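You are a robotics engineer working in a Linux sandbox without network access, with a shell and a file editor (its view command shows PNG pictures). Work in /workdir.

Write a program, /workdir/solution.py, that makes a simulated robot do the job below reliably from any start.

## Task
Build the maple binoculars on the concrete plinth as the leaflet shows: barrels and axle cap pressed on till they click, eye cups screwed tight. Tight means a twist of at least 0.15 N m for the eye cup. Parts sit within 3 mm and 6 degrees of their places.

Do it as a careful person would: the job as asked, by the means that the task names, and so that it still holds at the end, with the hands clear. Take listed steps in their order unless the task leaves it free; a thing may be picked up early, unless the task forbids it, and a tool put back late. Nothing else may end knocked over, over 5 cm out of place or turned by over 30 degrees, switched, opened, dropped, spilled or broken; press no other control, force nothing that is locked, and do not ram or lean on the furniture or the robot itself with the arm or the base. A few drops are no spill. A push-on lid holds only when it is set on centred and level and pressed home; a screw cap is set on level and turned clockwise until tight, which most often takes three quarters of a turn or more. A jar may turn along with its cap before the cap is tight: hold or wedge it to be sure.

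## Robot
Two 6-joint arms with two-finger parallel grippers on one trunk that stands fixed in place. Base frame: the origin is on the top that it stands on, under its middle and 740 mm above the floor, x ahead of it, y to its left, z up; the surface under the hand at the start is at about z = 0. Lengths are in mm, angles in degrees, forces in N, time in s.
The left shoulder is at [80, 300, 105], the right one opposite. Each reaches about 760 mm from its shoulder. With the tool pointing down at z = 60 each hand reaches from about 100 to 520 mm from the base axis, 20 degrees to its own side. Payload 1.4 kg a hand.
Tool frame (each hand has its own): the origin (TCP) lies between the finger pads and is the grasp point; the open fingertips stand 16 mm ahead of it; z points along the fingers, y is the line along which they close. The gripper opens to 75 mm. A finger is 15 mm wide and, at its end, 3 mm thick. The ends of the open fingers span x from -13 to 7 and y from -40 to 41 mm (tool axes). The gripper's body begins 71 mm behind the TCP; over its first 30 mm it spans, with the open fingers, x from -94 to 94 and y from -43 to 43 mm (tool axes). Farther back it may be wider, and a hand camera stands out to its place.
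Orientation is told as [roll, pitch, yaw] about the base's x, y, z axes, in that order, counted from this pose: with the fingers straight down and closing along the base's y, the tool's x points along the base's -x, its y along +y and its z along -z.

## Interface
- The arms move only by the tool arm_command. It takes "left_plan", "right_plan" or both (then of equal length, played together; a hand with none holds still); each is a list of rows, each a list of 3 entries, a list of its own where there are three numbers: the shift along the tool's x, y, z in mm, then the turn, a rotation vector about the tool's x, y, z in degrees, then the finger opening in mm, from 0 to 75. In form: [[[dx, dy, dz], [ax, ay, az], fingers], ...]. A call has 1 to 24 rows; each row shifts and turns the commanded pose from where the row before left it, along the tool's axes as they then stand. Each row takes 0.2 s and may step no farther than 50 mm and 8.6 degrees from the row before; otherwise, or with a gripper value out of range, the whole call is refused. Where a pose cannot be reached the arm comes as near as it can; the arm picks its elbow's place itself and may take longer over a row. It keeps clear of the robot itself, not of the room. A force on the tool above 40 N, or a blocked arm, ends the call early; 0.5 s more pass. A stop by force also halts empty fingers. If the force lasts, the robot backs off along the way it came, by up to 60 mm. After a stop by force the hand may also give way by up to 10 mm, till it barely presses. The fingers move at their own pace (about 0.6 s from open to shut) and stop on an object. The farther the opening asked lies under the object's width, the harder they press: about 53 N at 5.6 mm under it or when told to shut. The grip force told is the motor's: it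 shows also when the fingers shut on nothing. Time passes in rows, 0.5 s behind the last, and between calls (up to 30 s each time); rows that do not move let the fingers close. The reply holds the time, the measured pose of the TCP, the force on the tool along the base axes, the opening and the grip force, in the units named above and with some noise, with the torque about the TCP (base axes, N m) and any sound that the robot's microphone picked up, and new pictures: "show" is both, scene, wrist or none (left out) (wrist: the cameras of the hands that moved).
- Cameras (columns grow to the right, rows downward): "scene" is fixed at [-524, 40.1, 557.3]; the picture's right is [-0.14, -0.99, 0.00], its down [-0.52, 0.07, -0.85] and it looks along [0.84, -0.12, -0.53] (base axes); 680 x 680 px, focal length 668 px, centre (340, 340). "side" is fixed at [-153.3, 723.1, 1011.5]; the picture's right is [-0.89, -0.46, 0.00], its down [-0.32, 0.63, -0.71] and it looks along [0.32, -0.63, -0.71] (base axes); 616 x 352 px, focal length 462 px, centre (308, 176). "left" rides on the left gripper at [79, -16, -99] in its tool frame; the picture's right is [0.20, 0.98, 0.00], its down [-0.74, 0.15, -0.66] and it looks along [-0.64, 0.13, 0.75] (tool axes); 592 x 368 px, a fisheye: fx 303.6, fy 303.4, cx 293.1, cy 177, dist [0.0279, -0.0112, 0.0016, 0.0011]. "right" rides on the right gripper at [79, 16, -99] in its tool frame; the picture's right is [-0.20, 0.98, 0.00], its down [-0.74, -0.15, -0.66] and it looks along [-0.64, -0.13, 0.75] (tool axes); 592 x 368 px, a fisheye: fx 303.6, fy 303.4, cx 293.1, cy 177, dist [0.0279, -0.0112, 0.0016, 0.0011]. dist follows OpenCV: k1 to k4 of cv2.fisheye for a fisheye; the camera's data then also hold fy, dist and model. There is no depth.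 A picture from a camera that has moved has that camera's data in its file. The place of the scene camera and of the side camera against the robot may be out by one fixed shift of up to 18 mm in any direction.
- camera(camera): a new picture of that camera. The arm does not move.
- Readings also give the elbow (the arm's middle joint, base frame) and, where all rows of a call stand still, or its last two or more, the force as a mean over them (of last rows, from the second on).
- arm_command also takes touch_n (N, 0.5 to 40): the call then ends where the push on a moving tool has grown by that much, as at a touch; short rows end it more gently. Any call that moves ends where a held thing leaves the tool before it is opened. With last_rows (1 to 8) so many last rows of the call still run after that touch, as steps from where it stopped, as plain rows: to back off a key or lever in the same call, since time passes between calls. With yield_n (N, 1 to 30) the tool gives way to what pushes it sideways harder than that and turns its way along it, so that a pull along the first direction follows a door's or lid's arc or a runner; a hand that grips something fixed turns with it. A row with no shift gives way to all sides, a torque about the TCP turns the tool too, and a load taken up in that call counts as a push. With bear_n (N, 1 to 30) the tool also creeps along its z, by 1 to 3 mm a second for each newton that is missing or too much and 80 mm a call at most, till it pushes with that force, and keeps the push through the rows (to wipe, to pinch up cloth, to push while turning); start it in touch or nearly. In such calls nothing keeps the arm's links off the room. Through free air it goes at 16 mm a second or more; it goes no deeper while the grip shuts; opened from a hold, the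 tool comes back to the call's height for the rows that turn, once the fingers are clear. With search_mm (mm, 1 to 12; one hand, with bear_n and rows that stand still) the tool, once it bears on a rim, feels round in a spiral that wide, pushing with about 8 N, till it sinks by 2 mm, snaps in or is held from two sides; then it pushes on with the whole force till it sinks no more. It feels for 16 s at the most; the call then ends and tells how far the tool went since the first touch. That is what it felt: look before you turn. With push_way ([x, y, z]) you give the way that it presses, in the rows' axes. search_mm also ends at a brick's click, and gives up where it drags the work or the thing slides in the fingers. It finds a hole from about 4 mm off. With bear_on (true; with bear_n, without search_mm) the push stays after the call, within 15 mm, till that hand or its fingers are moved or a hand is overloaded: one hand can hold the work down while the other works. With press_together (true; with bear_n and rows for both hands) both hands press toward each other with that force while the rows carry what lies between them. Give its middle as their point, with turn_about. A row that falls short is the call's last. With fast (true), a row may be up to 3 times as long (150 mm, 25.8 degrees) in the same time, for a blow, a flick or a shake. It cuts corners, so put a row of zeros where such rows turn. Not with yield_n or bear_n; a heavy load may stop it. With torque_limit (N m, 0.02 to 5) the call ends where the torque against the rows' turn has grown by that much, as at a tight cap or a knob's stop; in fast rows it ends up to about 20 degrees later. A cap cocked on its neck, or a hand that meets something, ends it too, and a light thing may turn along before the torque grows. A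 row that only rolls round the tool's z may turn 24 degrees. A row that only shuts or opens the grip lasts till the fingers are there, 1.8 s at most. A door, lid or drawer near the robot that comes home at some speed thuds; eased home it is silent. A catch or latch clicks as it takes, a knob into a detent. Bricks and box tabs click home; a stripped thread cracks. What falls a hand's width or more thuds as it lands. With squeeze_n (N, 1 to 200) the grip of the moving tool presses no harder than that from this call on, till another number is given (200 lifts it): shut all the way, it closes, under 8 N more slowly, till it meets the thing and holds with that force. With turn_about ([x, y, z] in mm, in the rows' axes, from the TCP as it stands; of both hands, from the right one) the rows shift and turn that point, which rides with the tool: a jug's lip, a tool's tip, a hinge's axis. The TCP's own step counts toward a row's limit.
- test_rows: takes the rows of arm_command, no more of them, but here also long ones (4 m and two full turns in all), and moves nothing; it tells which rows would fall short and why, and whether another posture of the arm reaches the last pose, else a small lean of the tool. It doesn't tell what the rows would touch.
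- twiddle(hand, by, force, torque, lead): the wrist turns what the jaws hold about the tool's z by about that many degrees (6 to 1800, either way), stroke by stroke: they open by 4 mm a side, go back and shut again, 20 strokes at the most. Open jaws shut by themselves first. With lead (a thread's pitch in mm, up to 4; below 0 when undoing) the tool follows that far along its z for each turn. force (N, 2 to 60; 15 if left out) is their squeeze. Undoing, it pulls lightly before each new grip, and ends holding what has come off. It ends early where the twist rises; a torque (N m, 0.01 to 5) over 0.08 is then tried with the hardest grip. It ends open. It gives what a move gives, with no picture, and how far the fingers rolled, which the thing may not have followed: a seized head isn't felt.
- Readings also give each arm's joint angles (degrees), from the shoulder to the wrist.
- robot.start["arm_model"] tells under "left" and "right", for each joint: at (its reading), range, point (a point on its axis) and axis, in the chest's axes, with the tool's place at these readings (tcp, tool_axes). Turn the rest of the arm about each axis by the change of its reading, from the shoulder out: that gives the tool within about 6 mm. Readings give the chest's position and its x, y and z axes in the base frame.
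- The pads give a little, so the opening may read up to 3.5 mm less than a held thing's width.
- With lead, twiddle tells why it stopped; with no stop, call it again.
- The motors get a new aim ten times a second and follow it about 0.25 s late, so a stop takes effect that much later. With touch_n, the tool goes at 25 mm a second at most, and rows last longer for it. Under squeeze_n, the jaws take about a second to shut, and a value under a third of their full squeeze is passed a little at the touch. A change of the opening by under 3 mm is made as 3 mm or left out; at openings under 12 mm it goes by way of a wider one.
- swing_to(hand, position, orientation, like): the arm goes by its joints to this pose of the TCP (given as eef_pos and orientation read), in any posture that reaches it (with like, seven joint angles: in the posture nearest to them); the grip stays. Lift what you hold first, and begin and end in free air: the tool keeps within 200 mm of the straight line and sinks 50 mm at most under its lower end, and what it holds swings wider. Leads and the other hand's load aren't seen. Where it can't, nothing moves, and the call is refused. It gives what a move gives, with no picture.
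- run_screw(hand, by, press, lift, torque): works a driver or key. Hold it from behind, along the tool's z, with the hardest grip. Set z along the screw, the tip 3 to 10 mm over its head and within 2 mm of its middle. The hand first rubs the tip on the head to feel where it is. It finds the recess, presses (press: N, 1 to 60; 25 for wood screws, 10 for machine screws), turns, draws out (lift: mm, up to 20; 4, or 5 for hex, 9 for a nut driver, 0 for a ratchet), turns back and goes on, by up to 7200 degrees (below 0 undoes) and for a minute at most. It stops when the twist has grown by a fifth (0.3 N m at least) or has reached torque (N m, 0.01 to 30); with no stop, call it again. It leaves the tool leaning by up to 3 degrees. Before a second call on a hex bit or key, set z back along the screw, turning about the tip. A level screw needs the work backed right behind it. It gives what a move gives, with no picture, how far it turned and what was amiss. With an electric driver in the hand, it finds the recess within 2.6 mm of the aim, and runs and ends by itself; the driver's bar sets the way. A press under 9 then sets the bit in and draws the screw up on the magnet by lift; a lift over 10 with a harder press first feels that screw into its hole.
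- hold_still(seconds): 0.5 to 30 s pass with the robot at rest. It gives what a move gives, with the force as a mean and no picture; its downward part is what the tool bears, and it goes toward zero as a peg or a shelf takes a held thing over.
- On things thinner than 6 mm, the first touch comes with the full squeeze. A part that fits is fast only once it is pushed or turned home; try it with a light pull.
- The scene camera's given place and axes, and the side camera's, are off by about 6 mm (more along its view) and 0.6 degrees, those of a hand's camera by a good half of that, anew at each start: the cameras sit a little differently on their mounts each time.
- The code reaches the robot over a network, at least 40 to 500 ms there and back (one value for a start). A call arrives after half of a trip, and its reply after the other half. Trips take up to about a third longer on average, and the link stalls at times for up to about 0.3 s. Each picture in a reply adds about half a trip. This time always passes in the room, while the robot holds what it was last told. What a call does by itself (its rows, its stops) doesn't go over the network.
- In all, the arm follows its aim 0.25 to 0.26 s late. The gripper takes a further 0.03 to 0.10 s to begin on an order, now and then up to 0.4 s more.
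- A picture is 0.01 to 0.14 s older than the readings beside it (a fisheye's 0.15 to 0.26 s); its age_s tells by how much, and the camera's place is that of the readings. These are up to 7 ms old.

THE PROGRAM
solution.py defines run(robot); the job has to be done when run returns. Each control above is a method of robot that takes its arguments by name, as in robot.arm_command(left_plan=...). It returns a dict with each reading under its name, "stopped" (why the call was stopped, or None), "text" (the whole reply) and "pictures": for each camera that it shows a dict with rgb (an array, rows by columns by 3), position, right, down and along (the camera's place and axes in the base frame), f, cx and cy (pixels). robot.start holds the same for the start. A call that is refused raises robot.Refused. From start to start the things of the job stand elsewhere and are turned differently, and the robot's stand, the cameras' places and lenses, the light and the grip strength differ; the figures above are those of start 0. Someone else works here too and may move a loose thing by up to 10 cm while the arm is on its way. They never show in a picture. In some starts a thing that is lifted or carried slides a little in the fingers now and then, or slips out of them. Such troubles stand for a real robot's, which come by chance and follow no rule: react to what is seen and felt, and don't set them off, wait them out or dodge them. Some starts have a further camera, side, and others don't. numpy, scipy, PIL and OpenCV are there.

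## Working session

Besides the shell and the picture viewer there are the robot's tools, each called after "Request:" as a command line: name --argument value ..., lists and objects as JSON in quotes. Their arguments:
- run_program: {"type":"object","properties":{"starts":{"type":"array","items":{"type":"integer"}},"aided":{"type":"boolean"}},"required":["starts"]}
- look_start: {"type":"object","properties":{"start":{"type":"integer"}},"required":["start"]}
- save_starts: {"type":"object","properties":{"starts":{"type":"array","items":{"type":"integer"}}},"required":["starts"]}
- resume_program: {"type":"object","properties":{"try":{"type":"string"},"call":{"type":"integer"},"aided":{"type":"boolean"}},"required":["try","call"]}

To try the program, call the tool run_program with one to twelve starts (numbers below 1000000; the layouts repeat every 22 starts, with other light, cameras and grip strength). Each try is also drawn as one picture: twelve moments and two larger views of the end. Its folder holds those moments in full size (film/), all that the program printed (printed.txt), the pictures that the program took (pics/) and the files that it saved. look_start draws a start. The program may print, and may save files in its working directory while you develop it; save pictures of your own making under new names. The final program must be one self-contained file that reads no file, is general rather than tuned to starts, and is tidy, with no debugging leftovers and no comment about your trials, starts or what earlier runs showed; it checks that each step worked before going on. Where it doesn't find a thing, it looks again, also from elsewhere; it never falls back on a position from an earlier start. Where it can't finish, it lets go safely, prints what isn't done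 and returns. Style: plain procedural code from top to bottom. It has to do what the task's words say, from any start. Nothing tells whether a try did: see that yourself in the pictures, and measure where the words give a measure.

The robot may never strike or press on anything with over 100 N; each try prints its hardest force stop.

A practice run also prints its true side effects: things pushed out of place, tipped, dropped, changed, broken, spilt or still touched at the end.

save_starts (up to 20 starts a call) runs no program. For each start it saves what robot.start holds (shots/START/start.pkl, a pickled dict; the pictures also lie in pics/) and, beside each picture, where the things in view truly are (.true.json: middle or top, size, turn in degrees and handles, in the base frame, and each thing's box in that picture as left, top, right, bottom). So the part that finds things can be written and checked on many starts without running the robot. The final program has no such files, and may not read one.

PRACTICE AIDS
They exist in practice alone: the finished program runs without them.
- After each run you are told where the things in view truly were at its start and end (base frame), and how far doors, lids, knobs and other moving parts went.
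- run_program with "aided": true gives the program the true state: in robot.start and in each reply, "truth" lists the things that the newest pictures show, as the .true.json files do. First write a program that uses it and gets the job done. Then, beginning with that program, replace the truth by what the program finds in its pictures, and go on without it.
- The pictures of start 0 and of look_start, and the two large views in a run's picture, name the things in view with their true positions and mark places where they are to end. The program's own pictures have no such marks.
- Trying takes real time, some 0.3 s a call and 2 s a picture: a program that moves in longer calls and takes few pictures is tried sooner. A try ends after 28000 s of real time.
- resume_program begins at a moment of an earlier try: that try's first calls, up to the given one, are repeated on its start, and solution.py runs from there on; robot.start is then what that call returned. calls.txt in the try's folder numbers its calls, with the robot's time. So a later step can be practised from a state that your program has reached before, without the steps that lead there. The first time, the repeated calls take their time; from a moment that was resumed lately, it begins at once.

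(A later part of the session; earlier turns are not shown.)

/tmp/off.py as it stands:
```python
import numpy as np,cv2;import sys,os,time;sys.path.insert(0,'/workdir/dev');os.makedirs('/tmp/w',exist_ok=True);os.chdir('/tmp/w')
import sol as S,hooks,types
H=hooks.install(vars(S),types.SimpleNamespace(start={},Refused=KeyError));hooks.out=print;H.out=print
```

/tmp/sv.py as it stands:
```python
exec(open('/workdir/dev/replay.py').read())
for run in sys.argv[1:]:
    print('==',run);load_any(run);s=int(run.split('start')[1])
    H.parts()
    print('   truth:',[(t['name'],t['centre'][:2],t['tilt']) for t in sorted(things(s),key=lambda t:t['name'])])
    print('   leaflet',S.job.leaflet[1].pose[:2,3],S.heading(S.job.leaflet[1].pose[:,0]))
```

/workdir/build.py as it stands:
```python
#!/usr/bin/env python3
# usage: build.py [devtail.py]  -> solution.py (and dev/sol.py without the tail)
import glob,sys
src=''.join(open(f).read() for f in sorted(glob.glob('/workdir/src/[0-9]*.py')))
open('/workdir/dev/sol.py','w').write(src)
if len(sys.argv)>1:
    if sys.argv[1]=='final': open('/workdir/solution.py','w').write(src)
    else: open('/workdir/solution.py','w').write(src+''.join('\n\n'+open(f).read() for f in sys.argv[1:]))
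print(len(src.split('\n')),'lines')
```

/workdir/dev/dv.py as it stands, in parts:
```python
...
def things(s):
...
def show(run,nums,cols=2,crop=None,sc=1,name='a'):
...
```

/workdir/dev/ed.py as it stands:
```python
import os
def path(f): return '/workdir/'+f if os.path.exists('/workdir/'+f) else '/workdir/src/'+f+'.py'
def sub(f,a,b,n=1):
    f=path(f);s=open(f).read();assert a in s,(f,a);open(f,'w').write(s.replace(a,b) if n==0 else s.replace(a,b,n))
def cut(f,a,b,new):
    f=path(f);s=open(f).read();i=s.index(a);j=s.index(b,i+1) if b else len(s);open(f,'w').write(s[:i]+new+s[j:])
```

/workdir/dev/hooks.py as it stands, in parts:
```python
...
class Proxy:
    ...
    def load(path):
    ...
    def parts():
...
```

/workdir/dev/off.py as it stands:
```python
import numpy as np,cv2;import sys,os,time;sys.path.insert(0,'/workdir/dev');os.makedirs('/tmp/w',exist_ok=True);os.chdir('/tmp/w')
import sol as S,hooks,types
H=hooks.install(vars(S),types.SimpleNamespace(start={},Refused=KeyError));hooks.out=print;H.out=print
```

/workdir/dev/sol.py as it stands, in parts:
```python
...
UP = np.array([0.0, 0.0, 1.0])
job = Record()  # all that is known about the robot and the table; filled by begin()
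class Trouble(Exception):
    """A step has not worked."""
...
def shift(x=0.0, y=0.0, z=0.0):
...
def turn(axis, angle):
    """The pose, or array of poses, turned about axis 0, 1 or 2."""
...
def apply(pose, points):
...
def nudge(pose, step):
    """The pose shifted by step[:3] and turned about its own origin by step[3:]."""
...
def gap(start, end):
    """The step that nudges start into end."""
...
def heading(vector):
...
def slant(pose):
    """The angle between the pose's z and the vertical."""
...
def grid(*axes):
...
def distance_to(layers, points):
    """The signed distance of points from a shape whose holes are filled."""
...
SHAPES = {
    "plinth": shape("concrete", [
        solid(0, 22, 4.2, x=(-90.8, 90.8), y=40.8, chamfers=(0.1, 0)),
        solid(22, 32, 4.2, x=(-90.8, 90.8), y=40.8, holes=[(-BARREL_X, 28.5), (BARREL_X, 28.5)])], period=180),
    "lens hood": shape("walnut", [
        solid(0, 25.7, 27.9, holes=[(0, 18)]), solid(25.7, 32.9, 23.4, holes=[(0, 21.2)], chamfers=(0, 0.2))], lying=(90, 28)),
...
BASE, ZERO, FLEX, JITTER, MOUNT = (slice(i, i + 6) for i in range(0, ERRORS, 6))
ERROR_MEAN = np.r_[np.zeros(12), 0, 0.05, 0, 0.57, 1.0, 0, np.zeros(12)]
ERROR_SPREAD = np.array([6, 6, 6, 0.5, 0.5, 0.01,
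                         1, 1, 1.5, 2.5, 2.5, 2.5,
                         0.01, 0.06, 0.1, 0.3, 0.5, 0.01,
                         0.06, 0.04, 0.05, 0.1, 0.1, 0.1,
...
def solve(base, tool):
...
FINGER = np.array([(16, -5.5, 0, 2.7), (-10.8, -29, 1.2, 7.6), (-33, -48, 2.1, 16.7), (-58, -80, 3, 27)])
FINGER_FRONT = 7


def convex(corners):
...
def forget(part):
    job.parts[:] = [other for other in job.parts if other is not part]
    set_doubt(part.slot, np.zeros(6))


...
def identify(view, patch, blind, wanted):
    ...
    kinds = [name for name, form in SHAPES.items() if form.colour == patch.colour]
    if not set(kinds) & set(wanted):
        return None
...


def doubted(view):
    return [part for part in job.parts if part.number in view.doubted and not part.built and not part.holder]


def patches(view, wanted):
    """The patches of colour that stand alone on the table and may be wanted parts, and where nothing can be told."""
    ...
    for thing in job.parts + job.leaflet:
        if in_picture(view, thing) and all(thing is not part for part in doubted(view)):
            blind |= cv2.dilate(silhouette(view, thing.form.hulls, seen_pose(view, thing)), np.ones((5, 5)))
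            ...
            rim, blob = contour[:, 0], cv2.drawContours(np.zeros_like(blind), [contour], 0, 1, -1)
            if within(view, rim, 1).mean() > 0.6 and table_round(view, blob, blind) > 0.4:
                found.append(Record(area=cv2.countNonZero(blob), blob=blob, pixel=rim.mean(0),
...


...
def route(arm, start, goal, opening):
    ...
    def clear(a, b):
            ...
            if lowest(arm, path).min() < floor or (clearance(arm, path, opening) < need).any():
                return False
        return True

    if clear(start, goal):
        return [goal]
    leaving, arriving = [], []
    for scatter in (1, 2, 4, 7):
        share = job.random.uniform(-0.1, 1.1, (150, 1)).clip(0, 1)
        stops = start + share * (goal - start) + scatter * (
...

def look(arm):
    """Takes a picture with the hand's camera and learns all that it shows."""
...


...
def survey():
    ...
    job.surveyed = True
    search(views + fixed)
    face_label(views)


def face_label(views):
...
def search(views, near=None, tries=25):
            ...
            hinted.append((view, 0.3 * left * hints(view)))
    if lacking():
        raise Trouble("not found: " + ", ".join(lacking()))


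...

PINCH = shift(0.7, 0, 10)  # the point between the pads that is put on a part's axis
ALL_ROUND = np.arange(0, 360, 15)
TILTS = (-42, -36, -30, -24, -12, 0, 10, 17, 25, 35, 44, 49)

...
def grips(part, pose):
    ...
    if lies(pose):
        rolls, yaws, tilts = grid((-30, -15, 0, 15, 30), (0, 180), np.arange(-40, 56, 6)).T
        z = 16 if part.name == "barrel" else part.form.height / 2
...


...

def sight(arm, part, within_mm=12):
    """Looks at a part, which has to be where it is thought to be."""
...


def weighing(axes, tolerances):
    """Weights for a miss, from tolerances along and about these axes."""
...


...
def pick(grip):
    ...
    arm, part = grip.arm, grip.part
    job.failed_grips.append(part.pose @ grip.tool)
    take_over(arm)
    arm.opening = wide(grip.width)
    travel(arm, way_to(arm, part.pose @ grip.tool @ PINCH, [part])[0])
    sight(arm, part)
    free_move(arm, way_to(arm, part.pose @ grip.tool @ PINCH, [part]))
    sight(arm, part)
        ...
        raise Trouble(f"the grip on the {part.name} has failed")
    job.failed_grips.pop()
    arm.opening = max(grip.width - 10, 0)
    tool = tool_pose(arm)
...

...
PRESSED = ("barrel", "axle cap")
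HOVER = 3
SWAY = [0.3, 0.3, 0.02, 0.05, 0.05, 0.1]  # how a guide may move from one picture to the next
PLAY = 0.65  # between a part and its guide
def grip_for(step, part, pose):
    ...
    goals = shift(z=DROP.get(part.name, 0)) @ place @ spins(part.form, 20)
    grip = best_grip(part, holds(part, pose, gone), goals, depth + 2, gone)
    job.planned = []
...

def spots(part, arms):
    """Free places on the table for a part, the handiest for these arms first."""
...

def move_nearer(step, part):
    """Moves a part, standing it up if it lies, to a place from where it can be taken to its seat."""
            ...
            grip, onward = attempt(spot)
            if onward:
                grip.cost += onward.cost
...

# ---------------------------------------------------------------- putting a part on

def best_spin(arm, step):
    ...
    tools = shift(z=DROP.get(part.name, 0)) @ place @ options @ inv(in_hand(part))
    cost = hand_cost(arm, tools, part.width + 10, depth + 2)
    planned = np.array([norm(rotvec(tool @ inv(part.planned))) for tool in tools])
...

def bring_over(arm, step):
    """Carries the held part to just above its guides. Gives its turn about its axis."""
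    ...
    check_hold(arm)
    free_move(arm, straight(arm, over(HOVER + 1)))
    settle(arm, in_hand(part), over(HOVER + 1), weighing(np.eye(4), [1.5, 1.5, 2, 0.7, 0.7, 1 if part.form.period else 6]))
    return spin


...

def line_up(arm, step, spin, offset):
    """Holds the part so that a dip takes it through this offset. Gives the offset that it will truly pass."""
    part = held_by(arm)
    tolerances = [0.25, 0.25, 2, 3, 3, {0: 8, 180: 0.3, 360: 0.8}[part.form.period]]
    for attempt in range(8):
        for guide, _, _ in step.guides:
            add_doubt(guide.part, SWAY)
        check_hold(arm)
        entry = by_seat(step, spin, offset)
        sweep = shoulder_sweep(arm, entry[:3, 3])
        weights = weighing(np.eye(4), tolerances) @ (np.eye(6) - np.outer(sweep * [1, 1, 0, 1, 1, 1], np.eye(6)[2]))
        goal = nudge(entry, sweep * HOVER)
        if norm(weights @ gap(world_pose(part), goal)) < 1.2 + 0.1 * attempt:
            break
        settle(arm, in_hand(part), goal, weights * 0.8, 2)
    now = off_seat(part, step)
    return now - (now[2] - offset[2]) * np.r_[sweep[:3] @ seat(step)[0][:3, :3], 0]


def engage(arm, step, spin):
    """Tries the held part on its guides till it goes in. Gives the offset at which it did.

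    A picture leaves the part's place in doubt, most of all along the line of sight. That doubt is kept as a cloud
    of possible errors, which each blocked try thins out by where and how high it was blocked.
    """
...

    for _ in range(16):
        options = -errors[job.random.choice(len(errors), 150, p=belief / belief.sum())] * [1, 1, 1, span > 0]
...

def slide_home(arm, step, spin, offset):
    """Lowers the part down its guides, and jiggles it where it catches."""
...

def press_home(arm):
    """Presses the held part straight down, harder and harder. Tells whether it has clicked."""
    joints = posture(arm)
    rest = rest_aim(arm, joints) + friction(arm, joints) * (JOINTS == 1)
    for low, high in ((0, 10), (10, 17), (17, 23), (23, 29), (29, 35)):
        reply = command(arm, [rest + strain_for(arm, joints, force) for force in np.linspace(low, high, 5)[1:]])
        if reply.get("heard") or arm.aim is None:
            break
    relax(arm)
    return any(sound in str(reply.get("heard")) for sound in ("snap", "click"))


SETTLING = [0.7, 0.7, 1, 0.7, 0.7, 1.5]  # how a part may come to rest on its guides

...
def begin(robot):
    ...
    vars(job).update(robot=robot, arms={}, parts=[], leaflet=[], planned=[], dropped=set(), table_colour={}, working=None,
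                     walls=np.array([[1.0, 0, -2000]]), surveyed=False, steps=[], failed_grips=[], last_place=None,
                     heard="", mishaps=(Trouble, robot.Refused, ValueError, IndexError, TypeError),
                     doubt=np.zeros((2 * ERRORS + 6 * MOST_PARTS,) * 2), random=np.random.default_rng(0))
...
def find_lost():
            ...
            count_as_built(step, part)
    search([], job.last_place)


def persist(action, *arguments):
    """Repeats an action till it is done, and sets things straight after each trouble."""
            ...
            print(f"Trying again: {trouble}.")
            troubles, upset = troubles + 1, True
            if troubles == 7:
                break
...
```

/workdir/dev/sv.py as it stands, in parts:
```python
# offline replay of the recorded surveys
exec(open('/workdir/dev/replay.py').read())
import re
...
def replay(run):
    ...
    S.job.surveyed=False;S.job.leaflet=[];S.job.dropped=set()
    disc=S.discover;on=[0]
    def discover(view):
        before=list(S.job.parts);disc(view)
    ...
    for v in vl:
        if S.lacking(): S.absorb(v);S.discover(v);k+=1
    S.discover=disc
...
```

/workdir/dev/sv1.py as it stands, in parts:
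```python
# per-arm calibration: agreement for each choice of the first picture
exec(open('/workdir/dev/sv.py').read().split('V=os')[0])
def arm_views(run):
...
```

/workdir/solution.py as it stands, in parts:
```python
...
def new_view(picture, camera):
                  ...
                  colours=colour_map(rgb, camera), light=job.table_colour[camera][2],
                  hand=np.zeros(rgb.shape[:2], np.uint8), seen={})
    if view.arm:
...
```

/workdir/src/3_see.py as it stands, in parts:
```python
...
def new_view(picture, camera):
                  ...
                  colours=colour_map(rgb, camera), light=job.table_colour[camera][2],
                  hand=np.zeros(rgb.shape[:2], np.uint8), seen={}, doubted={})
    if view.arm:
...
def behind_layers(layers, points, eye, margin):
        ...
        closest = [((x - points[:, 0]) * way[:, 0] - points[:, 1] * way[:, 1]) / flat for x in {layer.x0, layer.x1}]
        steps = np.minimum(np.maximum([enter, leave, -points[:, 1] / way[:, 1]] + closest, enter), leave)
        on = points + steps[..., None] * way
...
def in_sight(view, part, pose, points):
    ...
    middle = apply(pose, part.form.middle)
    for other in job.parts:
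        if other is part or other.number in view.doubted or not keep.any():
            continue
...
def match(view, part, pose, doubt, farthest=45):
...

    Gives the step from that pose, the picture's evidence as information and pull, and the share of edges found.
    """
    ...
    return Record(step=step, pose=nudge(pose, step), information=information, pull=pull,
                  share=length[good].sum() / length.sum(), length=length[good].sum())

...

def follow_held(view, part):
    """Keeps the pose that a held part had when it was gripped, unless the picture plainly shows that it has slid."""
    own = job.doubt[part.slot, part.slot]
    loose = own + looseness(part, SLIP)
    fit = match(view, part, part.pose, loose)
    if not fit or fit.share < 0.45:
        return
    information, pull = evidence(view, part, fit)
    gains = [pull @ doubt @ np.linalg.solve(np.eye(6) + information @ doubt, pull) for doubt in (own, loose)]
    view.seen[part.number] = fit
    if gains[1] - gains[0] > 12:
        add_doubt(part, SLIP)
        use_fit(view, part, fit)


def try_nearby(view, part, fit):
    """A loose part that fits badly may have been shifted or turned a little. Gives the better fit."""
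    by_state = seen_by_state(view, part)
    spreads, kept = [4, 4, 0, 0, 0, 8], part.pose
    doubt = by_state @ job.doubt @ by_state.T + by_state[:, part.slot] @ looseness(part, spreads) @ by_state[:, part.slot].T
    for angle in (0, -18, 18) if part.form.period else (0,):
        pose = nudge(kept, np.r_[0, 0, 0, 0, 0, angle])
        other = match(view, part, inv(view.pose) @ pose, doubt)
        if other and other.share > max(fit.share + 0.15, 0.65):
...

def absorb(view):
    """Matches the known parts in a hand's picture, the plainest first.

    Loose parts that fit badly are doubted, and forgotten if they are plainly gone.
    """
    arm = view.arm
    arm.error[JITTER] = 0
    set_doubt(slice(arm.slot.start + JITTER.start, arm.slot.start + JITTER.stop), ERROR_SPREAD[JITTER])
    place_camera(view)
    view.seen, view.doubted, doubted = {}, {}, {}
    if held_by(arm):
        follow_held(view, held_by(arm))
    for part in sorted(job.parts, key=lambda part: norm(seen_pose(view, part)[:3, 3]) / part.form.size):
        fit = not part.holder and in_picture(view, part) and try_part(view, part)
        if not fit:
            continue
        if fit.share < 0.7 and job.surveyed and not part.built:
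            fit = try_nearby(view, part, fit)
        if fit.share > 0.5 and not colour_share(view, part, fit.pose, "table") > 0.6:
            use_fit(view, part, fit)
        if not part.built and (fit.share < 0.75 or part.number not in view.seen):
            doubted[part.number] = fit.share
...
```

View /workdir/v/a.png

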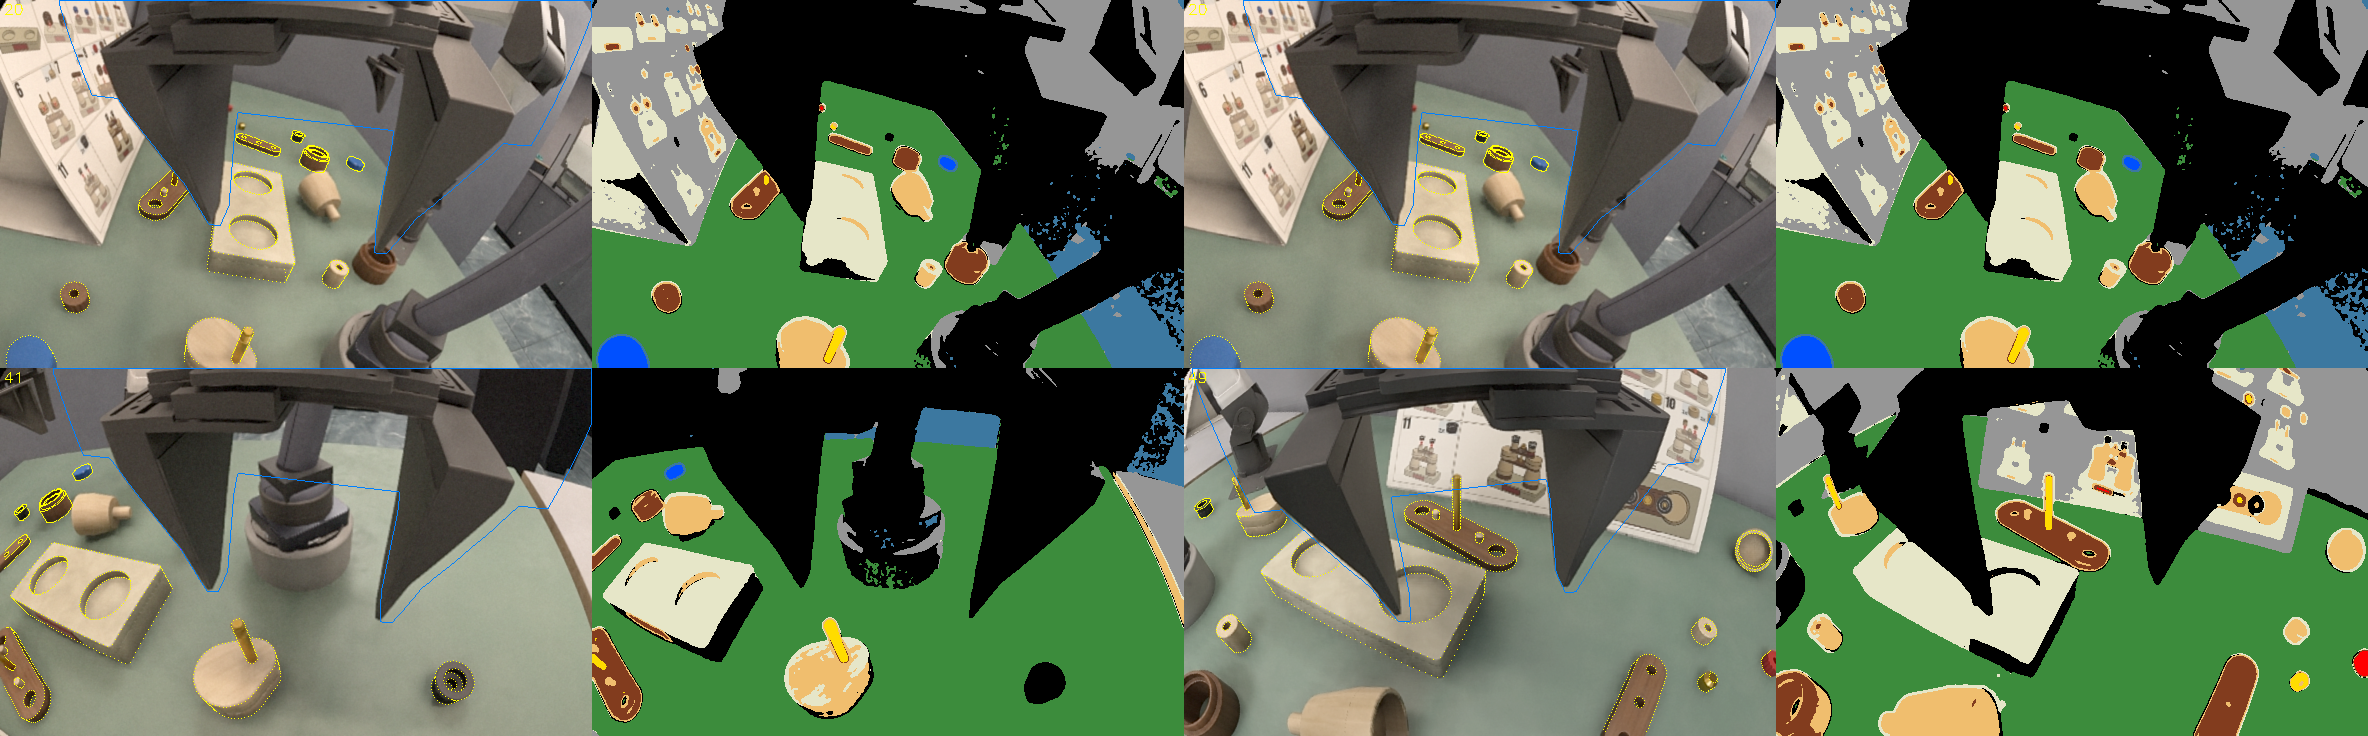

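```bash
cd /workdir; cat > /tmp/e3.py <<'EOF'
import sys;sys.path.insert(0,'/workdir/dev')
from ed import *
sub('3_see','seen={}, doubted={})','seen={})')
sub('3_see','''    for other in job.parts:
        if other is part or other.number in view.doubted or not keep.any():''','''    for other in job.parts + job.leaflet[:1]:
        if other is part or not keep.any():''')
sub('3_see','''        steps = np.minimum(np.maximum([enter, leave, -points[:, 1] / way[:, 1]] + closest, enter), leave)''',
'''        across = [(layer.x0 - points[:, 0]) / way[:, 0], -points[:, 1] / way[:, 1]]
        steps = np.minimum(np.maximum([enter, leave] + across + closest, enter), leave)''')
cut('3_see','def absorb(view):',None,'''def absorb(view):
    """Matches the known parts in a hand's picture, the plainest first. Gives the loose ones that fit badly, and how."""
    arm = view.arm
    arm.error[JITTER] = 0
    set_doubt(slice(arm.slot.start + JITTER.start, arm.slot.start + JITTER.stop), ERROR_SPREAD[JITTER])
    place_camera(view)
    view.seen, doubted = {}, []
    if held_by(arm):
        follow_held(view, held_by(arm))
    for part in sorted(job.parts, key=lambda part: norm(seen_pose(view, part)[:3, 3]) / part.form.size):
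        fit = not part.holder and in_picture(view, part) and try_part(view, part)
        if not fit:
            continue
        if fit.share < 0.7 and job.surveyed and not part.built:
            fit = try_nearby(view, part, fit)
        if fit.share > 0.5 and not colour_share(view, part, fit.pose, "table") > 0.6:
            use_fit(view, part, fit)
        if not part.built and (fit.share < 0.75 or part.number not in view.seen):
            doubted.append((part, fit.share))
    return doubted
''')
cut('4_find','def doubted(view)','def patches','')
sub('4_find',' and all(thing is not part for part in doubted(view)):',':')
sub('4_find','''            if within(view, rim, 1).mean() > 0.6 and table_round''','''            if within(view, rim, 1).mean() > 0.6 and table_round''')
sub('4_find','''    if not set(kinds) & set(wanted):''','''    if patch.area < 60 or not set(kinds) & set(wanted):''')
cut('4_find','def discover(view)',None,'''def reconsider(view, part, share):
    """Forgets a part that fits badly if it is plainly gone, or if its patch plainly shows something else."""
    pose, doubt = seen_pose(view, part), job.doubt.copy()
    near = norm(pose[:3, 3]) < 20 * part.form.size
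    gone = job.surveyed and near and part.number not in view.seen and colour_share(view, part, pose, "table") > 0.6
    forget(part)
    if gone:
        return
    mask = silhouette(view, part.form.body, pose)
    found, blind = patches(view, [part.name])
    patch = next((patch for patch in found if (mask & patch.blob).sum() > 0.2 * patch.area), None)
    guess = patch and identify(view, patch, blind, SHAPES)
    if not guess or guess.fit.share < share + 0.15:
        job.parts.append(part)
        job.doubt = doubt
    elif guess.name in lacking():
        use_fit(view, add_part(guess.name, guess.pose), guess.fit)


def read_view(view):
    """Learns all that a hand's picture shows of the known parts, and adds the lacking ones that it shows."""
    for part, share in absorb(view):
        reconsider(view, part, share)
    if lacking():
        found, blind = patches(view, lacking())
        for patch in found:
            guess = identify(view, patch, blind, lacking())
            if guess:
                use_fit(view, add_part(guess.name, guess.pose), guess.fit)
''')
sub('5_move','''    absorb(view)
    if lacking() or view.doubted:
        discover(view)
''','''    read_view(view)
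''')
sub('6_survey','''        absorb(view)
        discover(view)
''','''        read_view(view)
''')
sub('6_survey','''    if lacking():
        raise Trouble("not found: " + ", ".join(lacking()))
''','')
sub('6_survey','''    search(views + fixed)
    face_label(views)''','''    search(views + fixed)
    if "plinth" in lacking():
        raise Trouble("the plinth is not to be found")
    face_label(views)''')
sub('9_run','''    search([], job.last_place)
''','''    search([], job.last_place)
    if lacking():
        raise Trouble("not found: " + ", ".join(lacking()))
''')
s=open('/workdir/dev/sv.py').read().replace('S.discover','S.read_view').replace('S.absorb(v);','');open('/workdir/dev/sv.py','w').write(s)
EOF
python3 /tmp/e3.py; ./build.py
export OMP_NUM_THREADS=1; R=($(cd runs; ls -d 033_*)); (python3 dev/sv.py ${R[@]:0:6} > /tmp/o1 2>&1 & python3 dev/sv.py ${R[@]:6:6} > /tmp/o2 2>&1; wait); cat /tmp/o1 /tmp/o2
```

```text
2399 lines
   view 13 new prism housing [ 712. -335.] yaw off -48 share 0.68 len 100 dist 625
   view 31 dropped prism housing yaw off -49
   view 31 new prism housing [ 709. -335.] yaw off -25 share 0.67 len 148 dist 417
033_start22 L 8570 lacking ['lens hood', 'barrel', 'dioptre ring', 'axle cap', 'long eyepiece', 'short eyepiece', 'eye cup'] -> after 25 of 25 ['lens hood'] BAD: [] t 15
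   view 31 dropped prism housing RIGHT
033_start25 L 12815 lacking ['focus ring', 'dioptre ring', 'axle cap', 'short eyepiece', 'eye cup'] -> after 3 of 3 [] BAD: [] t 11
033_start29 L 12200 lacking ['focus ring', 'dioptre ring', 'axle cap', 'long eyepiece'] -> after 3 of 3 [] BAD: [] t 13
   view 14 new prism housing [ 407. -569.] yaw off -30 share 0.57 len 132 dist 442
   view 23 dropped prism housing yaw off -30
   view 11 dropped barrel RIGHT
033_start30 L 13583 lacking ['dioptre ring', 'axle cap', 'short eyepiece'] -> after 2 of 2 ['short eyepiece'] BAD: [] t 13
033_start31 L 14325 lacking ['dioptre ring', 'axle cap'] -> after 1 of 1 [] BAD: [] t 10
033_start32 L 12559 lacking ['barrel', 'focus ring', 'axle cap', 'short eyepiece'] -> after 3 of 3 ['barrel'] BAD: [] t 9
   view 6 new prism housing [289. 265.] yaw off -25 share 0.67 len 121 dist 569
   view 18 dropped prism housing yaw off -27
033_start33 L 13401 lacking ['axle cap', 'short eyepiece'] -> after 3 of 3 [] BAD: [] t 12
033_start35 L 13605 lacking ['axle cap', 'short eyepiece'] -> after 1 of 1 [] BAD: [] t 12
   view 7 new prism housing [ 595. -553.] yaw off -157 share 0.72 len 109 dist 667
033_start36 L 12283 lacking ['axle cap', 'short eyepiece'] -> after 1 of 25 [] BAD: [] t 11
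033_start37 L 11150 lacking ['lens hood', 'axle cap'] -> after 1 of 1 ['lens hood'] BAD: [] t 11
033_start38 L 12703 lacking ['lens', 'focus ring', 'axle cap'] -> after 21 of 25 [] BAD: [] t 13
033_start39 L 13546 lacking ['dioptre ring', 'axle cap'] -> after 1 of 1 [] BAD: [] t 11
```

```bash
cd /workdir; cat /tmp/feas.py; cat dev/pecks.py; cat /tmp/pk2.py; for r in runs/033_*; do echo $r; grep -E "pick (left|right)" $r/log.txt | sed -E 's/.*pick (left|right) ([a-z ]+)[0-9]+ at.* cost ([0-9.]+) tilt (-?[0-9]+).*/\2:\3,\4/' | awk '{printf "%s ", $NF}'; echo; done
```

```text
exec(open('/tmp/off.py').read())
import numpy as np;from dv import things
H.load('021_start3/st/0040_survey');job=S.job;job.planned=[];job.leaflet=[];job.walls=np.array([[1.,0,2000]])
z4=float(sys.argv[1]);names=sys.argv[2].split(',')
for a in job.arms.values(): a.error=S.ERROR_MEAN.copy();a.error[S.ZERO.start+3]=z4
pl=S.named('plinth')[0];allp=list(job.parts);job.parts[:]=[pl]
for s in range(22):
    t=[t for t in things(s) if 'plinth' in t['name']][0];pl.pose=S.shift(*t['centre'][:2])@S.turn(2,t['yaw']);job.steps=S.leaflet_steps(pl)
    line='%2d '%s+' '.join('r%3.0f a%3.0f'%(S.norm((pl.pose-a.base)[:2,3]),abs(S.wrap(t['yaw']-S.heading((pl.pose-a.base)[:2,3]),180))) for a in job.arms.values())+' |'
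    for st in job.steps:
        if st.name.split()[0] not in names: continue
        part=[p for p in allp if p.name==st.name][0]
        job.planned=[S.fixture(S.SHAPES[o.name],S.seat(o)[0]) for o in job.steps[:st.number]]
        place,depth=S.seat(st);line+=' '+st.name[:4]
        for a in job.arms.values():
            ways=[S.Record(arm=a,tools=g.tools,cost=g.cost,width=g.width) for g in S.grips(part,np.eye(4))]
            g=S.best_grip(part,ways,place@S.spins(part.form),depth+float(sys.argv[3]))
            line+=' %4.1f/%3.0f'%(g.cost,-np.arcsin(g.tool[2,0])/S.DEG) if g else '   --    '
    print(line)
import glob,re,sys,collections
R=collections.defaultdict(list)
for f in sorted(sum([glob.glob(f'/workdir/runs/{a}*/log.txt') for a in sys.argv[1:]],[])):
    name=None
    for l in open(f):
        m=re.match(r'\[(\d+)\] +(\w+) ?(.*)',l)
        if not m: continue
        if m[2]=='engage' and '->' not in m[3]: name=m[3].strip();P=[];n0=int(m[1]);R[name].append([f.split('/')[-2],P,False,0])
        elif m[2]=='line_up' and name: P.append([float(x) for x in re.search(r'got \[(.*?)\]',l)[1].split()])
        elif m[2]=='engage' and name: R[name][-1][2:]=True,int(m[1])-n0
for k,v in R.items():
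    print(k)
    print('   '+'; '.join('%s:%s%s(%d)'%(r.split('start')[1],'' if ok else 'FAIL ',' '.join('%.1f,%.1f'%tuple(p) for p in (P if len(P)<5 else P[:2]+P[-1:]))+('' if len(P)<5 else ' x%d'%len(P)),n) for r,P,ok,n in v))
import re,glob,sys,collections
rows=[]
for f in sorted(glob.glob('/workdir/runs/%s*/log.txt'%sys.argv[1])):
    cur=None
    for l in open(f):
        m=re.search(r'^\[(\d+)\]\s+pick (\w+) ([a-z ]+)\d+ at \[(.*?)\] slant (\d+) w (\d+) cost ([\d.]+) tilt (-?\d+)',l)
        if m: pk=m
        m=re.search(r'^\[(\d+)\]\s+engage ([a-z ]+)$',l)
        if m: cur=dict(run=f.split('/')[-2][-2:],name=m[2].strip(),tilt=int(pk[8]),cost=float(pk[7]),n0=int(m[1]),pecks=0,slid=0,end=None,ok=0);rows.append(cur)
        if cur and not cur['end']:
            if 'PECK' in l: cur['pecks']+=1
            if 'SLID' in l: cur['slid']+=1
            if 'engage ->' in l or 'PRINT' in l: cur['end']=int(l[1:l.index(']')]);cur['ok']='engage ->' in l
by=collections.defaultdict(list)
for r in rows: by[r['name']].append(r)
for k,v in by.items():
    print(k,' | '.join('t%d c%.0f:%d%s%s(%d)'%(r['tilt'],r['cost'],r['pecks'],'s'*r['slid'],'' if r['ok'] else 'X',(r['end'] or r['n0'])-r['n0']) for r in sorted(v,key=lambda r:r['tilt'])))
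runs/033_start22

runs/033_start25
barrel:11.2,32 barrel:6.9,50 housing:19.8,49 hood:5.7,17 hood:5.9,17 lens:5.5,17 lens:5.5,17 barrel:2.7,17 barrel:2.8,25 bridge:5.1,17 housing:6.3,25 housing:6.8,10 yoke:22.4,44 ring:9.5,44 ring:8.6,35 cap:6.8,25 eyepiece:6.6,35 eyepiece:7.1,35 cup:5.2,25 cup:10.1,49 
runs/033_start29
barrel:7.5,48 barrel:7.1,50 yoke:10.8,10 hood:6.8,17 hood:6.3,17 lens:5.7,17 lens:5.9,17 barrel:2.9,25 barrel:3.0,25 bridge:4.5,25 housing:4.2,17 housing:10.5,35 yoke:5.5,25 ring:6.7,25 ring:8.5,44 cap:11.3,44 eyepiece:7.3,36 eyepiece:8.8,44 eyepiece:14.5,49 eyepiece:18.3,-16 eyepiece:20.4,-15 eyepiece:26.2,-19 eyepiece:29.7,-16 eyepiece:33.3,-27 eyepiece:37.4,-14 
runs/033_start30
barrel:10.1,32 barrel:11.9,26 hood:5.7,17 hood:6.6,25 lens:5.5,17 lens:5.5,17 barrel:2.7,17 barrel:2.7,17 bridge:5.2,17 housing:4.3,25 
runs/033_start31
barrel:8.0,44 barrel:11.1,-27 hood:6.2,17 hood:6.8,35 lens:5.6,17 lens:7.2,10 lens:6.4,10 lens:8.2,10 barrel:2.6,17 barrel:2.8,25 barrel:2.8,25 barrel:3.9,25 bridge:4.3,17 housing:5.4,25 housing:13.3,-0 yoke:6.8,35 ring:7.5,35 ring:7.0,25 cap:6.6,25 eyepiece:7.2,35 eyepiece:7.3,25 cup:5.1,25 cup:5.2,35 
runs/033_start32
lens:9.9,10 barrel:10.3,-40 barrel:13.4,-22 hood:5.6,17 hood:5.7,17 lens:5.5,17 lens:5.7,17 barrel:2.7,17 barrel:2.8,17 bridge:4.8,17 housing:4.8,17 housing:9.2,17 yoke:15.1,35 ring:8.6,35 ring:9.3,35 cap:6.8,25 eyepiece:6.5,25 eyepiece:7.3,25 cup:5.0,25 cup:5.4,25 
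runs/033_start33
barrel:8.2,26 barrel:7.9,-39 barrel:18.1,29 housing:12.2,10 hood:6.6,17 hood:5.7,17 lens:5.4,17 lens:5.4,17 barrel:2.5,17 
runs/033_start35
barrel:8.3,-3 barrel:6.8,44 hood:5.7,17 hood:6.1,25 lens:5.5,17 lens:5.7,17 barrel:2.6,17 barrel:2.7,17 
runs/033_start36

runs/033_start37
barrel:7.4,44 barrel:7.8,-39 yoke:11.4,17 hood:6.0,17 hood:7.3,-0 lens:5.4,17 lens:6.9,35 lens:10.0,35 lens:11.8,-24 barrel:3.5,17 barrel:2.6,17 bridge:4.7,10 housing:6.2,0 housing:8.5,25 yoke:7.0,35 ring:6.9,35 ring:7.8,35 cap:9.2,44 eyepiece:5.6,35 eyepiece:7.7,25 cup:5.0,25 cup:5.9,17 
runs/033_start38

runs/033_start39
barrel:7.2,48 barrel:9.9,26 barrel:9.9,-27 hood:5.7,17 hood:5.7,17 lens:5.6,17 lens:5.9,17 barrel:2.6,17 barrel:2.7,25 bridge:4.5,17 housing:5.2,17 housing:4.8,25 yoke:7.6,35 ring:7.0,25 ring:7.5,35 cap:6.6,25 eyepiece:6.7,25 eyepiece:6.2,25 cup:5.4,25 cup:5.5,25 
```

```bash
cd /workdir; cat > /tmp/e4.py <<'EOF'
import sys;sys.path.insert(0,'/workdir/dev')
from ed import *
sub('4_find','''    job.parts[:] = [other for other in job.parts if other is not part]
    set_doubt(part.slot, np.zeros(6))''','''    if known(part):
        job.parts[:] = [other for other in job.parts if other is not part]
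        set_doubt(part.slot, np.zeros(6))''')
cut('5_move','def look(arm)',None,'''def look(arm, searching=False):
    """Takes a picture with the hand's camera. It corrects the known parts' poses and, when searching, the list of parts."""
    view = new_view(job.robot.camera(camera=arm.name)["pictures"][arm.name], arm.name)
    arm.read = view.read
    if searching:
        read_view(view)
    else:
        absorb(view)
    return view
''')
sub('6_survey','look(arm)','look(arm, searching=True)',0)
cut('7_hand','def sight(','def weighing','''def sight(arm, part, within_mm=12, close=False):
    """Looks at a part, which has to be where it is thought to be. From close by, its edges have to show."""
    before = part.pose
    job.last_place = before[:3, 3]
    view = look(arm, searching=True)
    if not known(part) or part.number not in view.seen and (
            close or colour_share(view, part, seen_pose(view, part), "table") > 0.15):
        forget(part)
        raise Trouble(f"the {part.name} is not where it was")
    if norm(gap(before, part.pose)[:3]) > within_mm:
        raise Trouble(f"the {part.name} has moved")


''')
sub('7_hand','''    sight(arm, part)
    surround(grip)''','''    sight(arm, part, close=True)
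    surround(grip)''')
# D
sub('3_see','''                  share=length[good].sum() / length.sum(), length=length[good].sum())''','''                  share=length[good].sum() / length.sum(), length=length[good].sum(),
                  moved=np.sqrt(np.average((by_step @ step) ** 2, weights=length)))''')
sub('3_see','''    Gives the step from that pose, the picture's evidence as information and pull, and the share of edges found.''','''    Gives the step from that pose and how many pixels it moves the edges, the picture's evidence as information
    and pull, and the share and length of the edges found.''')
cut('3_see','def follow_held','def try_nearby','''def follow_held(view, part):
    """Keeps the pose that a held part had when it was gripped, unless the picture plainly shows that it has slid."""
    own = job.doubt[part.slot, part.slot]
    loose = own + looseness(part, SLIP)
    fit = match(view, part, part.pose, loose)
    if not fit:
        return
    kept, hand = part.pose, inv(mount(part.holder)) @ PINCH
    for angle in (-12, 12, -25, 25) if fit.share < 0.6 else ():
        pose = hand @ turn(1, angle) @ inv(hand) @ kept
        other = match(view, part, pose, loose)
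        if other and other.share > max(fit.share + 0.15, 0.65):
            part.pose, fit = pose, other
    if fit.share > 0.45:
        information, pull = evidence(view, part, fit)
        gains = [pull @ doubt @ np.linalg.solve(np.eye(6) + information @ doubt, pull) for doubt in (own, loose)]
        view.seen[part.number] = fit
        if part.pose is not kept or gains[1] - gains[0] > 12 and fit.moved > 1:
            add_doubt(part, SLIP)
            use_fit(view, part, fit)


''')
sub('7_hand','''PINCH = shift(0.7, 0, 10)  # the point between the pads that is put on a part's axis
''','')
sub('2_arm','''FINGER_FRONT = 7
''','''FINGER_FRONT = 7
PINCH = shift(0.7, 0, 10)  # the point between the pads that is put on a part's axis
''')
sub('8_build','HOVER = 3\n','HOVER = 4.5\n')
sub('8_build','''    free_move(arm, straight(arm, over(HOVER + 1)))
    settle(arm, in_hand(part), over(HOVER + 1), weighing(np.eye(4), [1.5, 1.5, 2, 0.7, 0.7, 1 if part.form.period else 6]))
    return spin
''','''    level_out(arm, over(HOVER))
    return spin
''')
sub('8_build','''def bring_over(arm, step):''','''def level_out(arm, goal):
    """Takes the held part to a pose, minding its slant more than its place."""
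    part = held_by(arm)
    free_move(arm, straight(arm, goal))
    settle(arm, in_hand(part), goal, weighing(np.eye(4), [1.5, 1.5, 2, 0.7, 0.7, 1 if part.form.period else 6]))


def bring_over(arm, step):''')
cut('8_build','def line_up','def engage','''def line_up(arm, step, spin, offset):
    """Holds the part so that a dip takes it through this offset. Gives the offset that it will truly pass."""
    part, allowed = held_by(arm), slant(world_pose(held_by(arm))) + 2.5
    tolerances = [0.25, 0.25, 1.5, 3, 3, {0: 8, 180: 0.3, 360: 0.8}[part.form.period]]
    for attempt in range(9):
        for guide, _, _ in step.guides:
            add_doubt(guide.part, SWAY)
        check_hold(arm)
        entry = by_seat(step, spin, offset)
        sweep = shoulder_sweep(arm, entry[:3, 3])
        weights = weighing(np.eye(4), tolerances) @ (np.eye(6) - np.outer(sweep * [1, 1, 0, 1, 1, 1], np.eye(6)[2]))
        goal = nudge(entry, sweep * HOVER)
        if norm(weights @ gap(world_pose(part), goal)) < 1.2 + 0.1 * attempt:
            break
        if slant(world_pose(part)) > allowed:
            level_out(arm, shift(z=3) @ goal)
            allowed = slant(world_pose(part)) + 2.5
        else:
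            settle(arm, in_hand(part), goal, weights * 0.8, 2)
    now = off_seat(part, step)
    return now - (now[2] - offset[2]) * np.r_[sweep[:3] @ seat(step)[0][:3, :3], 0]


''')
cut('8_build','    for _ in range(16):','def slide_home','''    for _ in range(7):
        options = -errors[job.random.choice(len(errors), 150, p=belief / belief.sum())] * [1, 1, 1, span > 0]
        wanted = options[np.argmax(fits(options) @ belief)] + [0, 0, depth, 0]
        offset = line_up(arm, step, spin, wanted)
        if norm((offset - wanted)[:2]) > 1.5:
            continue
        for _ in range(3):
            before = off_seat(part, step)[2] - depth
            dip(arm, max(before, 0) + 5)
            height = off_seat(part, step)[2] - depth
            if height < entered or before - height < 1 or height > 0:
                break
        if press_home(arm) if step.name in PRESSED else height < entered:
            return offset
        belief *= (1.02 - fits(offset)) * (0.03 + np.exp(-0.5 * ((height + errors[:, 2]) / 0.8) ** 2))
        dip(arm, min(off_seat(part, step)[2] - depth, 0) - HOVER - 1.5)
    raise Trouble(f"the {part.name} does not go on")


''')
cut('8_build','def press_home','SETTLING','''def press_home(arm):
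    """Presses the held part straight down, harder and harder, unless it slides off. Tells whether it has clicked."""
    joints, start, job.heard = posture(arm), world_pose(held_by(arm)), ""
    rest = rest_aim(arm, joints) + friction(arm, joints) * (JOINTS == 1)
    for low, high in ((0, 10), (10, 17), (17, 23), (23, 29), (29, 35)):
        command(arm, [rest + strain_for(arm, joints, force) for force in np.linspace(low, high, 5)[1:]])
        if job.heard or arm.aim is None or norm(gap(start, world_pose(held_by(arm)))[:2]) > 4:
            break
    relax(arm)
    return "snap" in job.heard or "click" in job.heard


''')
sub('8_build','''goals, depth + 2, gone)''','''goals, depth + 3, gone)''')
sub('8_build','''part.width + 10, depth + 2)''','''part.width + 10, depth + 3)''')
EOF
python3 /tmp/e4.py; ./build.py
cat > /tmp/pr.py <<'EOF'
# sideways drift of the held part's origin during presses, from the logs
import re,glob
for f in sorted(glob.glob('/workdir/runs/033*/log.txt')):
    last=None;o=[]
    for l in open(f):
        m=re.search(r'(dip|press_home) -> al/ac \[(.*?)\] over-top (\S+)',l)
        if m:
            v=[float(x) for x in m[2].split()]
            if m[1]=='press_home': o.append('%.1f%s'%(((v[0]-last[0])**2+(v[1]-last[1])**2)**.5,'T' if 'True' in l else 'f'))
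            last=v
    print(f.split('/')[-2],' '.join(o))
EOF
python3 /tmp/pr.py; grep -h "heard" runs/033*/log.txt | sed -E 's/#[0-9]+//' | cut -c1-150 | sed -E 's/[0-9.]+/N/g' | sort | uniq -c | sort -rn | head
```

```text
2426 lines
033_start22 
033_start25 1.5T 0.4T 0.2T
033_start29 0.2T 0.2T 0.0f 1.2T
033_start30 0.6T 0.5T
033_start31 0.6T 1.6f 0.3f 0.5f 1.0f 0.5f 0.8f 0.4f 1.8f 1.1f 1.0f 1.1f 1.3f 0.8f 1.1f 1.5f 2.2f 0.5f 0.6f 1.2f 0.7f 0.1f 0.3f 1.5T 0.5T
033_start32 0.6T 0.8T 0.9T
033_start33 10.4f 30.9f 1.3f 0.4f 0.4f 2.0f 2.6f 0.9f 0.4f 1.4f 1.3f 1.2f 1.2f 0.6f 1.1f 1.0f
033_start35 0.4T 2.1f 4.6f 0.6f 20.8f 5.4f 2.7f 2.8f 2.7f 2.2f 3.1f 2.6f 2.1f 3.0f 2.2f 3.3f 2.6f
033_start36 
033_start37 0.6T 1.0T 0.6T
033_start38 
033_start39 1.2T 0.5T 0.1T
     21    !!   heard: snap
      1    !!   heard: snap | stops so far: N, the hardest at N N
      1    !!   heard: snap | stops so far: N
```

```bash
cd /workdir; cat > /tmp/e5.py <<'EOF'
import sys;sys.path.insert(0,'/workdir/dev')
from ed import *
sub('7_hand','''    job.failed_grips.append(part.pose @ grip.tool)
''','''    job.last_grip, part.taken_from = part.pose @ grip.tool, part.pose
''')
sub('7_hand','''    job.failed_grips.pop()
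''','')
sub('7_hand','TILTS = (-42, -36, -30, -24, -12, 0, 10, 17, 25, 35, 44, 49)','TILTS = (-42, -36, -30, -24, -12, 0, 10, 17, 25, 35, 40, 44, 49, 55, 60)')
sub('7_hand','np.arange(-40, 56, 6)','np.arange(-40, 63, 6)')
sub('9_run','failed_grips=[], last_place=None,','failed_grips=[],\n                     last_grip=np.eye(4), last_place=None,')
sub('9_run','''            troubles, upset = troubles + 1, True
''','''            job.failed_grips.append(job.last_grip)
            troubles, upset = troubles + 1, True
''')
cut('8_build','def move_nearer','# ---------------------------------------------------------------- putting a part on','''def best_move(step, part):
    """The grip that moves a part, standing it up if it lies, to where it is easily taken to its seat; or None."""
    def standing_on(spot):
        grip = best_grip(part, ways, set_downs(part, spot, lies(part.pose)), 10)
        return grip, grip and grip_for(step, part, grip.goal if part.form.period else shift(*spot))

    def lying_on(spot):
        grip = best_grip(part, ways, lying_pose(part.form, *spot[:2], job.random.uniform(0, 360))[None], 10)
        return grip, grip and best_grip(part, holds(part, grip.goal), set_downs(part, spot, True), 10)

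    ways, options = holds(part, part.pose), []
    if not ways:
        return None
    for attempt in (standing_on, lying_on) if lies(part.pose) else (standing_on,):
        for spot in itertools.islice(spots(part, [way.arm for way in ways]), 24):
            grip, onward = attempt(spot)
            if onward and len(options) < 4:
                grip.cost, grip.onward_cost = grip.cost + onward.cost, onward.cost
                options.append(grip)
            if len(options) == 4:
                break
        if options:
            break
    return cheapest(options)


def best_drag(part):
    """The easiest way to lay the shut fingers on a part, as far out as they get, and draw it towards an arm's base."""
    body = apply(part.pose, np.vstack(part.form.body))
    top = np.r_[body[:, :2].mean(0), body[:, 2].max()]
    room, options = free_room(part), []
    for arm, aside in itertools.product(job.arms.values(), (0, -25, 25, -50, 50)):
        yaw = heading(top - arm.base[:3, 3])
        outward, way = turn(2, yaw)[:3, 0], turn(2, yaw + 180 + aside)[:3, 0]
        if room[norm(CELLS[:, :2] - (top + DRAG_LENGTH * way)[:2], axis=1).argmin()] < part.form.size * 0.75 + 8:
            continue
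        line = top + np.outer(np.arange(50, -50, -3), outward) - UP
        line = line[distance_to(part.form.layers, apply(inv(part.pose), line)) < 2]
        for beyond, point in zip(norm(line - line[0], axis=1), line):
            tilts, rolls = grid((35, 42, 48), (-110, -90, 90, 110)).T
            tools = shift(*point + 7 * UP) @ pointing(yaw, tilts) @ turn(2, rolls) @ inv(PINCH)
            cost = sum(hand_cost(arm, shift(*along * way) @ tools, 0, ignore=[part]) for along in (0, DRAG_LENGTH))
            options.append(Record(arm=arm, pinch=tools[cost.argmin()] @ PINCH, way=way,
                                  cost=cost.min() + beyond + abs(aside) / 3))
    if not options or not np.isfinite(cheapest(options).cost):
        raise Trouble(f"the {part.name} is out of reach")
    return cheapest(options)


def drag_nearer(part):
    """Draws a part that is too far off to be gripped along the table."""
    drag = best_drag(part)
    arm, above = drag.arm, inv(part.pose) @ shift(z=6) @ drag.pinch
    take_over(arm)
    arm.opening = 40.0
    travel(arm, way_to(arm, part.pose @ above, [part])[0])
    sight(arm, part)
    free_move(arm, way_to(arm, part.pose @ above, [part]))
    sight(arm, part)
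    set_fingers(arm, 0)
    settle(arm, PINCH, part.pose @ above, weighing(np.eye(4), [2, 2, 3, 3, 3, 4]))
    touch = shift(z=-6) @ part.pose @ above
    down = straight(arm, touch, 2)
    path = np.vstack([down, down[-1:], down[-1:], glide(arm, down[-1], PINCH, shift(*DRAG_LENGTH * drag.way) @ touch, 4)])
    forces = np.clip(1.5 * (np.arange(len(path)) - len(down) + 1), 0, 3)
    command(arm, [aim + strain_for(arm, joints, force) for aim, joints, force in zip(leading(arm, path)[0], path, forces)])
    job.last_place = part.pose[:3, 3] + DRAG_LENGTH * drag.way
    job.dropped.add(part.name)
    forget(part)
    leave(arm)


def move_nearer(step, part):
    """Brings a part that cannot be taken straight to its seat to a better place."""
    grip = best_move(step, part)
    if grip:
        pick(grip)
        put_down(grip.arm)
    else:
        drag_nearer(part)


def set_aside(arm):
    """Puts the held part back on the table: standing on a handy spot, else where it was taken, else lying."""
    part = held_by(arm)
    way = Record(arm=arm, tools=inv(in_hand(part))[None], cost=np.zeros(1), width=part.width)
    places = list(itertools.islice(spots(part, [arm]), 24))
    choices = [shift(*spot) @ turn(2, ALL_ROUND) for spot in places]
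    if norm(touch_down(part, part.taken_from) - part.taken_from) < 5:
        choices.append(part.taken_from[None])
    for spot in places if part.form.lying else []:
        choices.append(np.vstack([lying_pose(part.form, *spot[:2], yaw) @ spins(part.form, 30) for yaw in ALL_ROUND[::2]]))
    for poses in choices:
        grip = best_grip(part, [way], poses, 10)
        if grip:
            part.planned = grip.goal @ grip.tool
            return put_down(arm)
    raise Trouble(f"there is no place to put the {part.name} down")


''')
sub('8_build','''            if onward and len(options) < 4:''','''            if onward:''')
sub('8_build','''def spots(part, arms):''','''DRAG_LENGTH = 65


def spots(part, arms):''')
sub('8_build','''taken

DRAG_LENGTH''','''taken

DRAG_LENGTH''')
sub('9_run','''            return False
        pick(grip)
        put_on(grip.arm, step)''','''            return False
        move = grip.cost > 10 and best_move(step, grip.part)
        if move and move.onward_cost < grip.cost - 3:
            pick(move)
            put_down(move.arm)
            return False
        pick(grip)
        put_on(grip.arm, step)''')
EOF
python3 /tmp/e5.py; ./build.py
cat > dev/lay.py <<'EOF'
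# offline: which parts of each layout have no hold / no direct grip
exec(open('/tmp/off.py').read())
from dv import things
TN={'maple barrel':'barrel','objective lens':'lens','axle bridge':'bridge','eyepiece yoke':'yoke','concrete plinth':'plinth'}
def setup(s):
    H.load('033_start25/st/'+sorted(os.listdir('/workdir/runs/033_start25/st'))[1]);job=S.job;job.planned=[];job.leaflet=[];job.walls=np.array([[1.,0,2000]])
    job.inland=np.where((S.CELLS[:,0]>-50)&(S.CELLS[:,0]<800)&(abs(S.CELLS[:,1])<700),200.,-1);job.last_grip=np.eye(4)
    for a in job.arms.values(): a.error=S.ERROR_MEAN.copy();a.rest=S.outlook(a,0,150,165,5)
    job.parts[:]=[]
    for t in things(s):
        n=TN.get(t['name'],t['name'])
        if n not in S.SHAPES: continue
        f=S.SHAPES[n]
        if n=='barrel': p=S.lying_pose(f,0,0,t['yaw'])
        else: p=S.turn(2,t.get('yaw',0))
        p=S.shift(*(np.array(t['centre'][:2])-S.apply(p,f.middle)[:2]))@p
        S.add_part(n,p)
    job.steps=S.leaflet_steps(S.named('plinth')[0])
if __name__=='__main__':
  for s in map(int,sys.argv[1:]):
    setup(s);o=[]
    for p in S.job.parts:
        if p.name=='plinth': continue
        w=S.holds(p,p.pose);r=min(S.norm((p.pose-a.base)[:2,3]) for a in S.job.arms.values())
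        c=min([x.cost.min() for x in w],default=99)
        if c>12:
            t=''
            if not w:
                t=' (alone %s)'%bool(S.holds(p,p.pose,[q for q in S.job.parts if q.name!='plinth']))
                try: d=S.best_drag(p);T=d.pinch;t+=' drag %s cost %.0f tip %.0f q %s'%(d.arm.name,d.cost,S.norm((T-d.arm.base)[:2,3])-r,S.solve(S.true_base(d.arm),T@S.inv(S.PINCH)).round())
                except S.Trouble as e: t+=' '+str(e)
            o.append('%s r%.0f c%.0f%s'%(p.name,r,c,t))
    print(s,len(S.job.parts),'; '.join(o),flush=True)
EOF
export OMP_NUM_THREADS=1; (python3 dev/lay.py $(seq 0 10) > /tmp/o1 2>&1 & python3 dev/lay.py $(seq 11 21) > /tmp/o2 2>&1; wait); cat /tmp/o1 /tmp/o2
```

```text
2492 lines
0 16 
1 16 
2 16 lens r674 c13; short eyepiece r697 c99 (alone False) drag right cost 24 tip 11 q [   2.   67.   44.   21.    3. -107.]
3 16 
4 16 yoke r720 c99 (alone False) drag right cost 61 tip -1 q [-18.  73.  33.  26.  -3. 107.]; lens r700 c99 (alone False) drag right cost 12 tip 17 q [   6.   72.   34.   26.    3. -107.]
5 16 
6 16 prism housing r695 c99 (alone True) drag right cost 30 tip 20 q [-17.  70.  33.  28.  -3. 107.]
7 16 
8 16 
9 16 
10 16 
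11 16 
12 16 lens hood r679 c99 (alone False) drag right cost 5 tip 23 q [-19.  68.  35.  29.  -3.  87.]
13 16 
14 16 
15 16 
16 16 
17 16 
18 16 
19 16 dioptre ring r650 c99 (alone True) drag right cost 4 tip 14 q [  4.  60.  51.  27.   3. -87.]
20 16 yoke r659 c99 (alone False) drag right cost 3 tip 23 q [-23.  61.  54.  17.  -3.  87.]
21 16 
```

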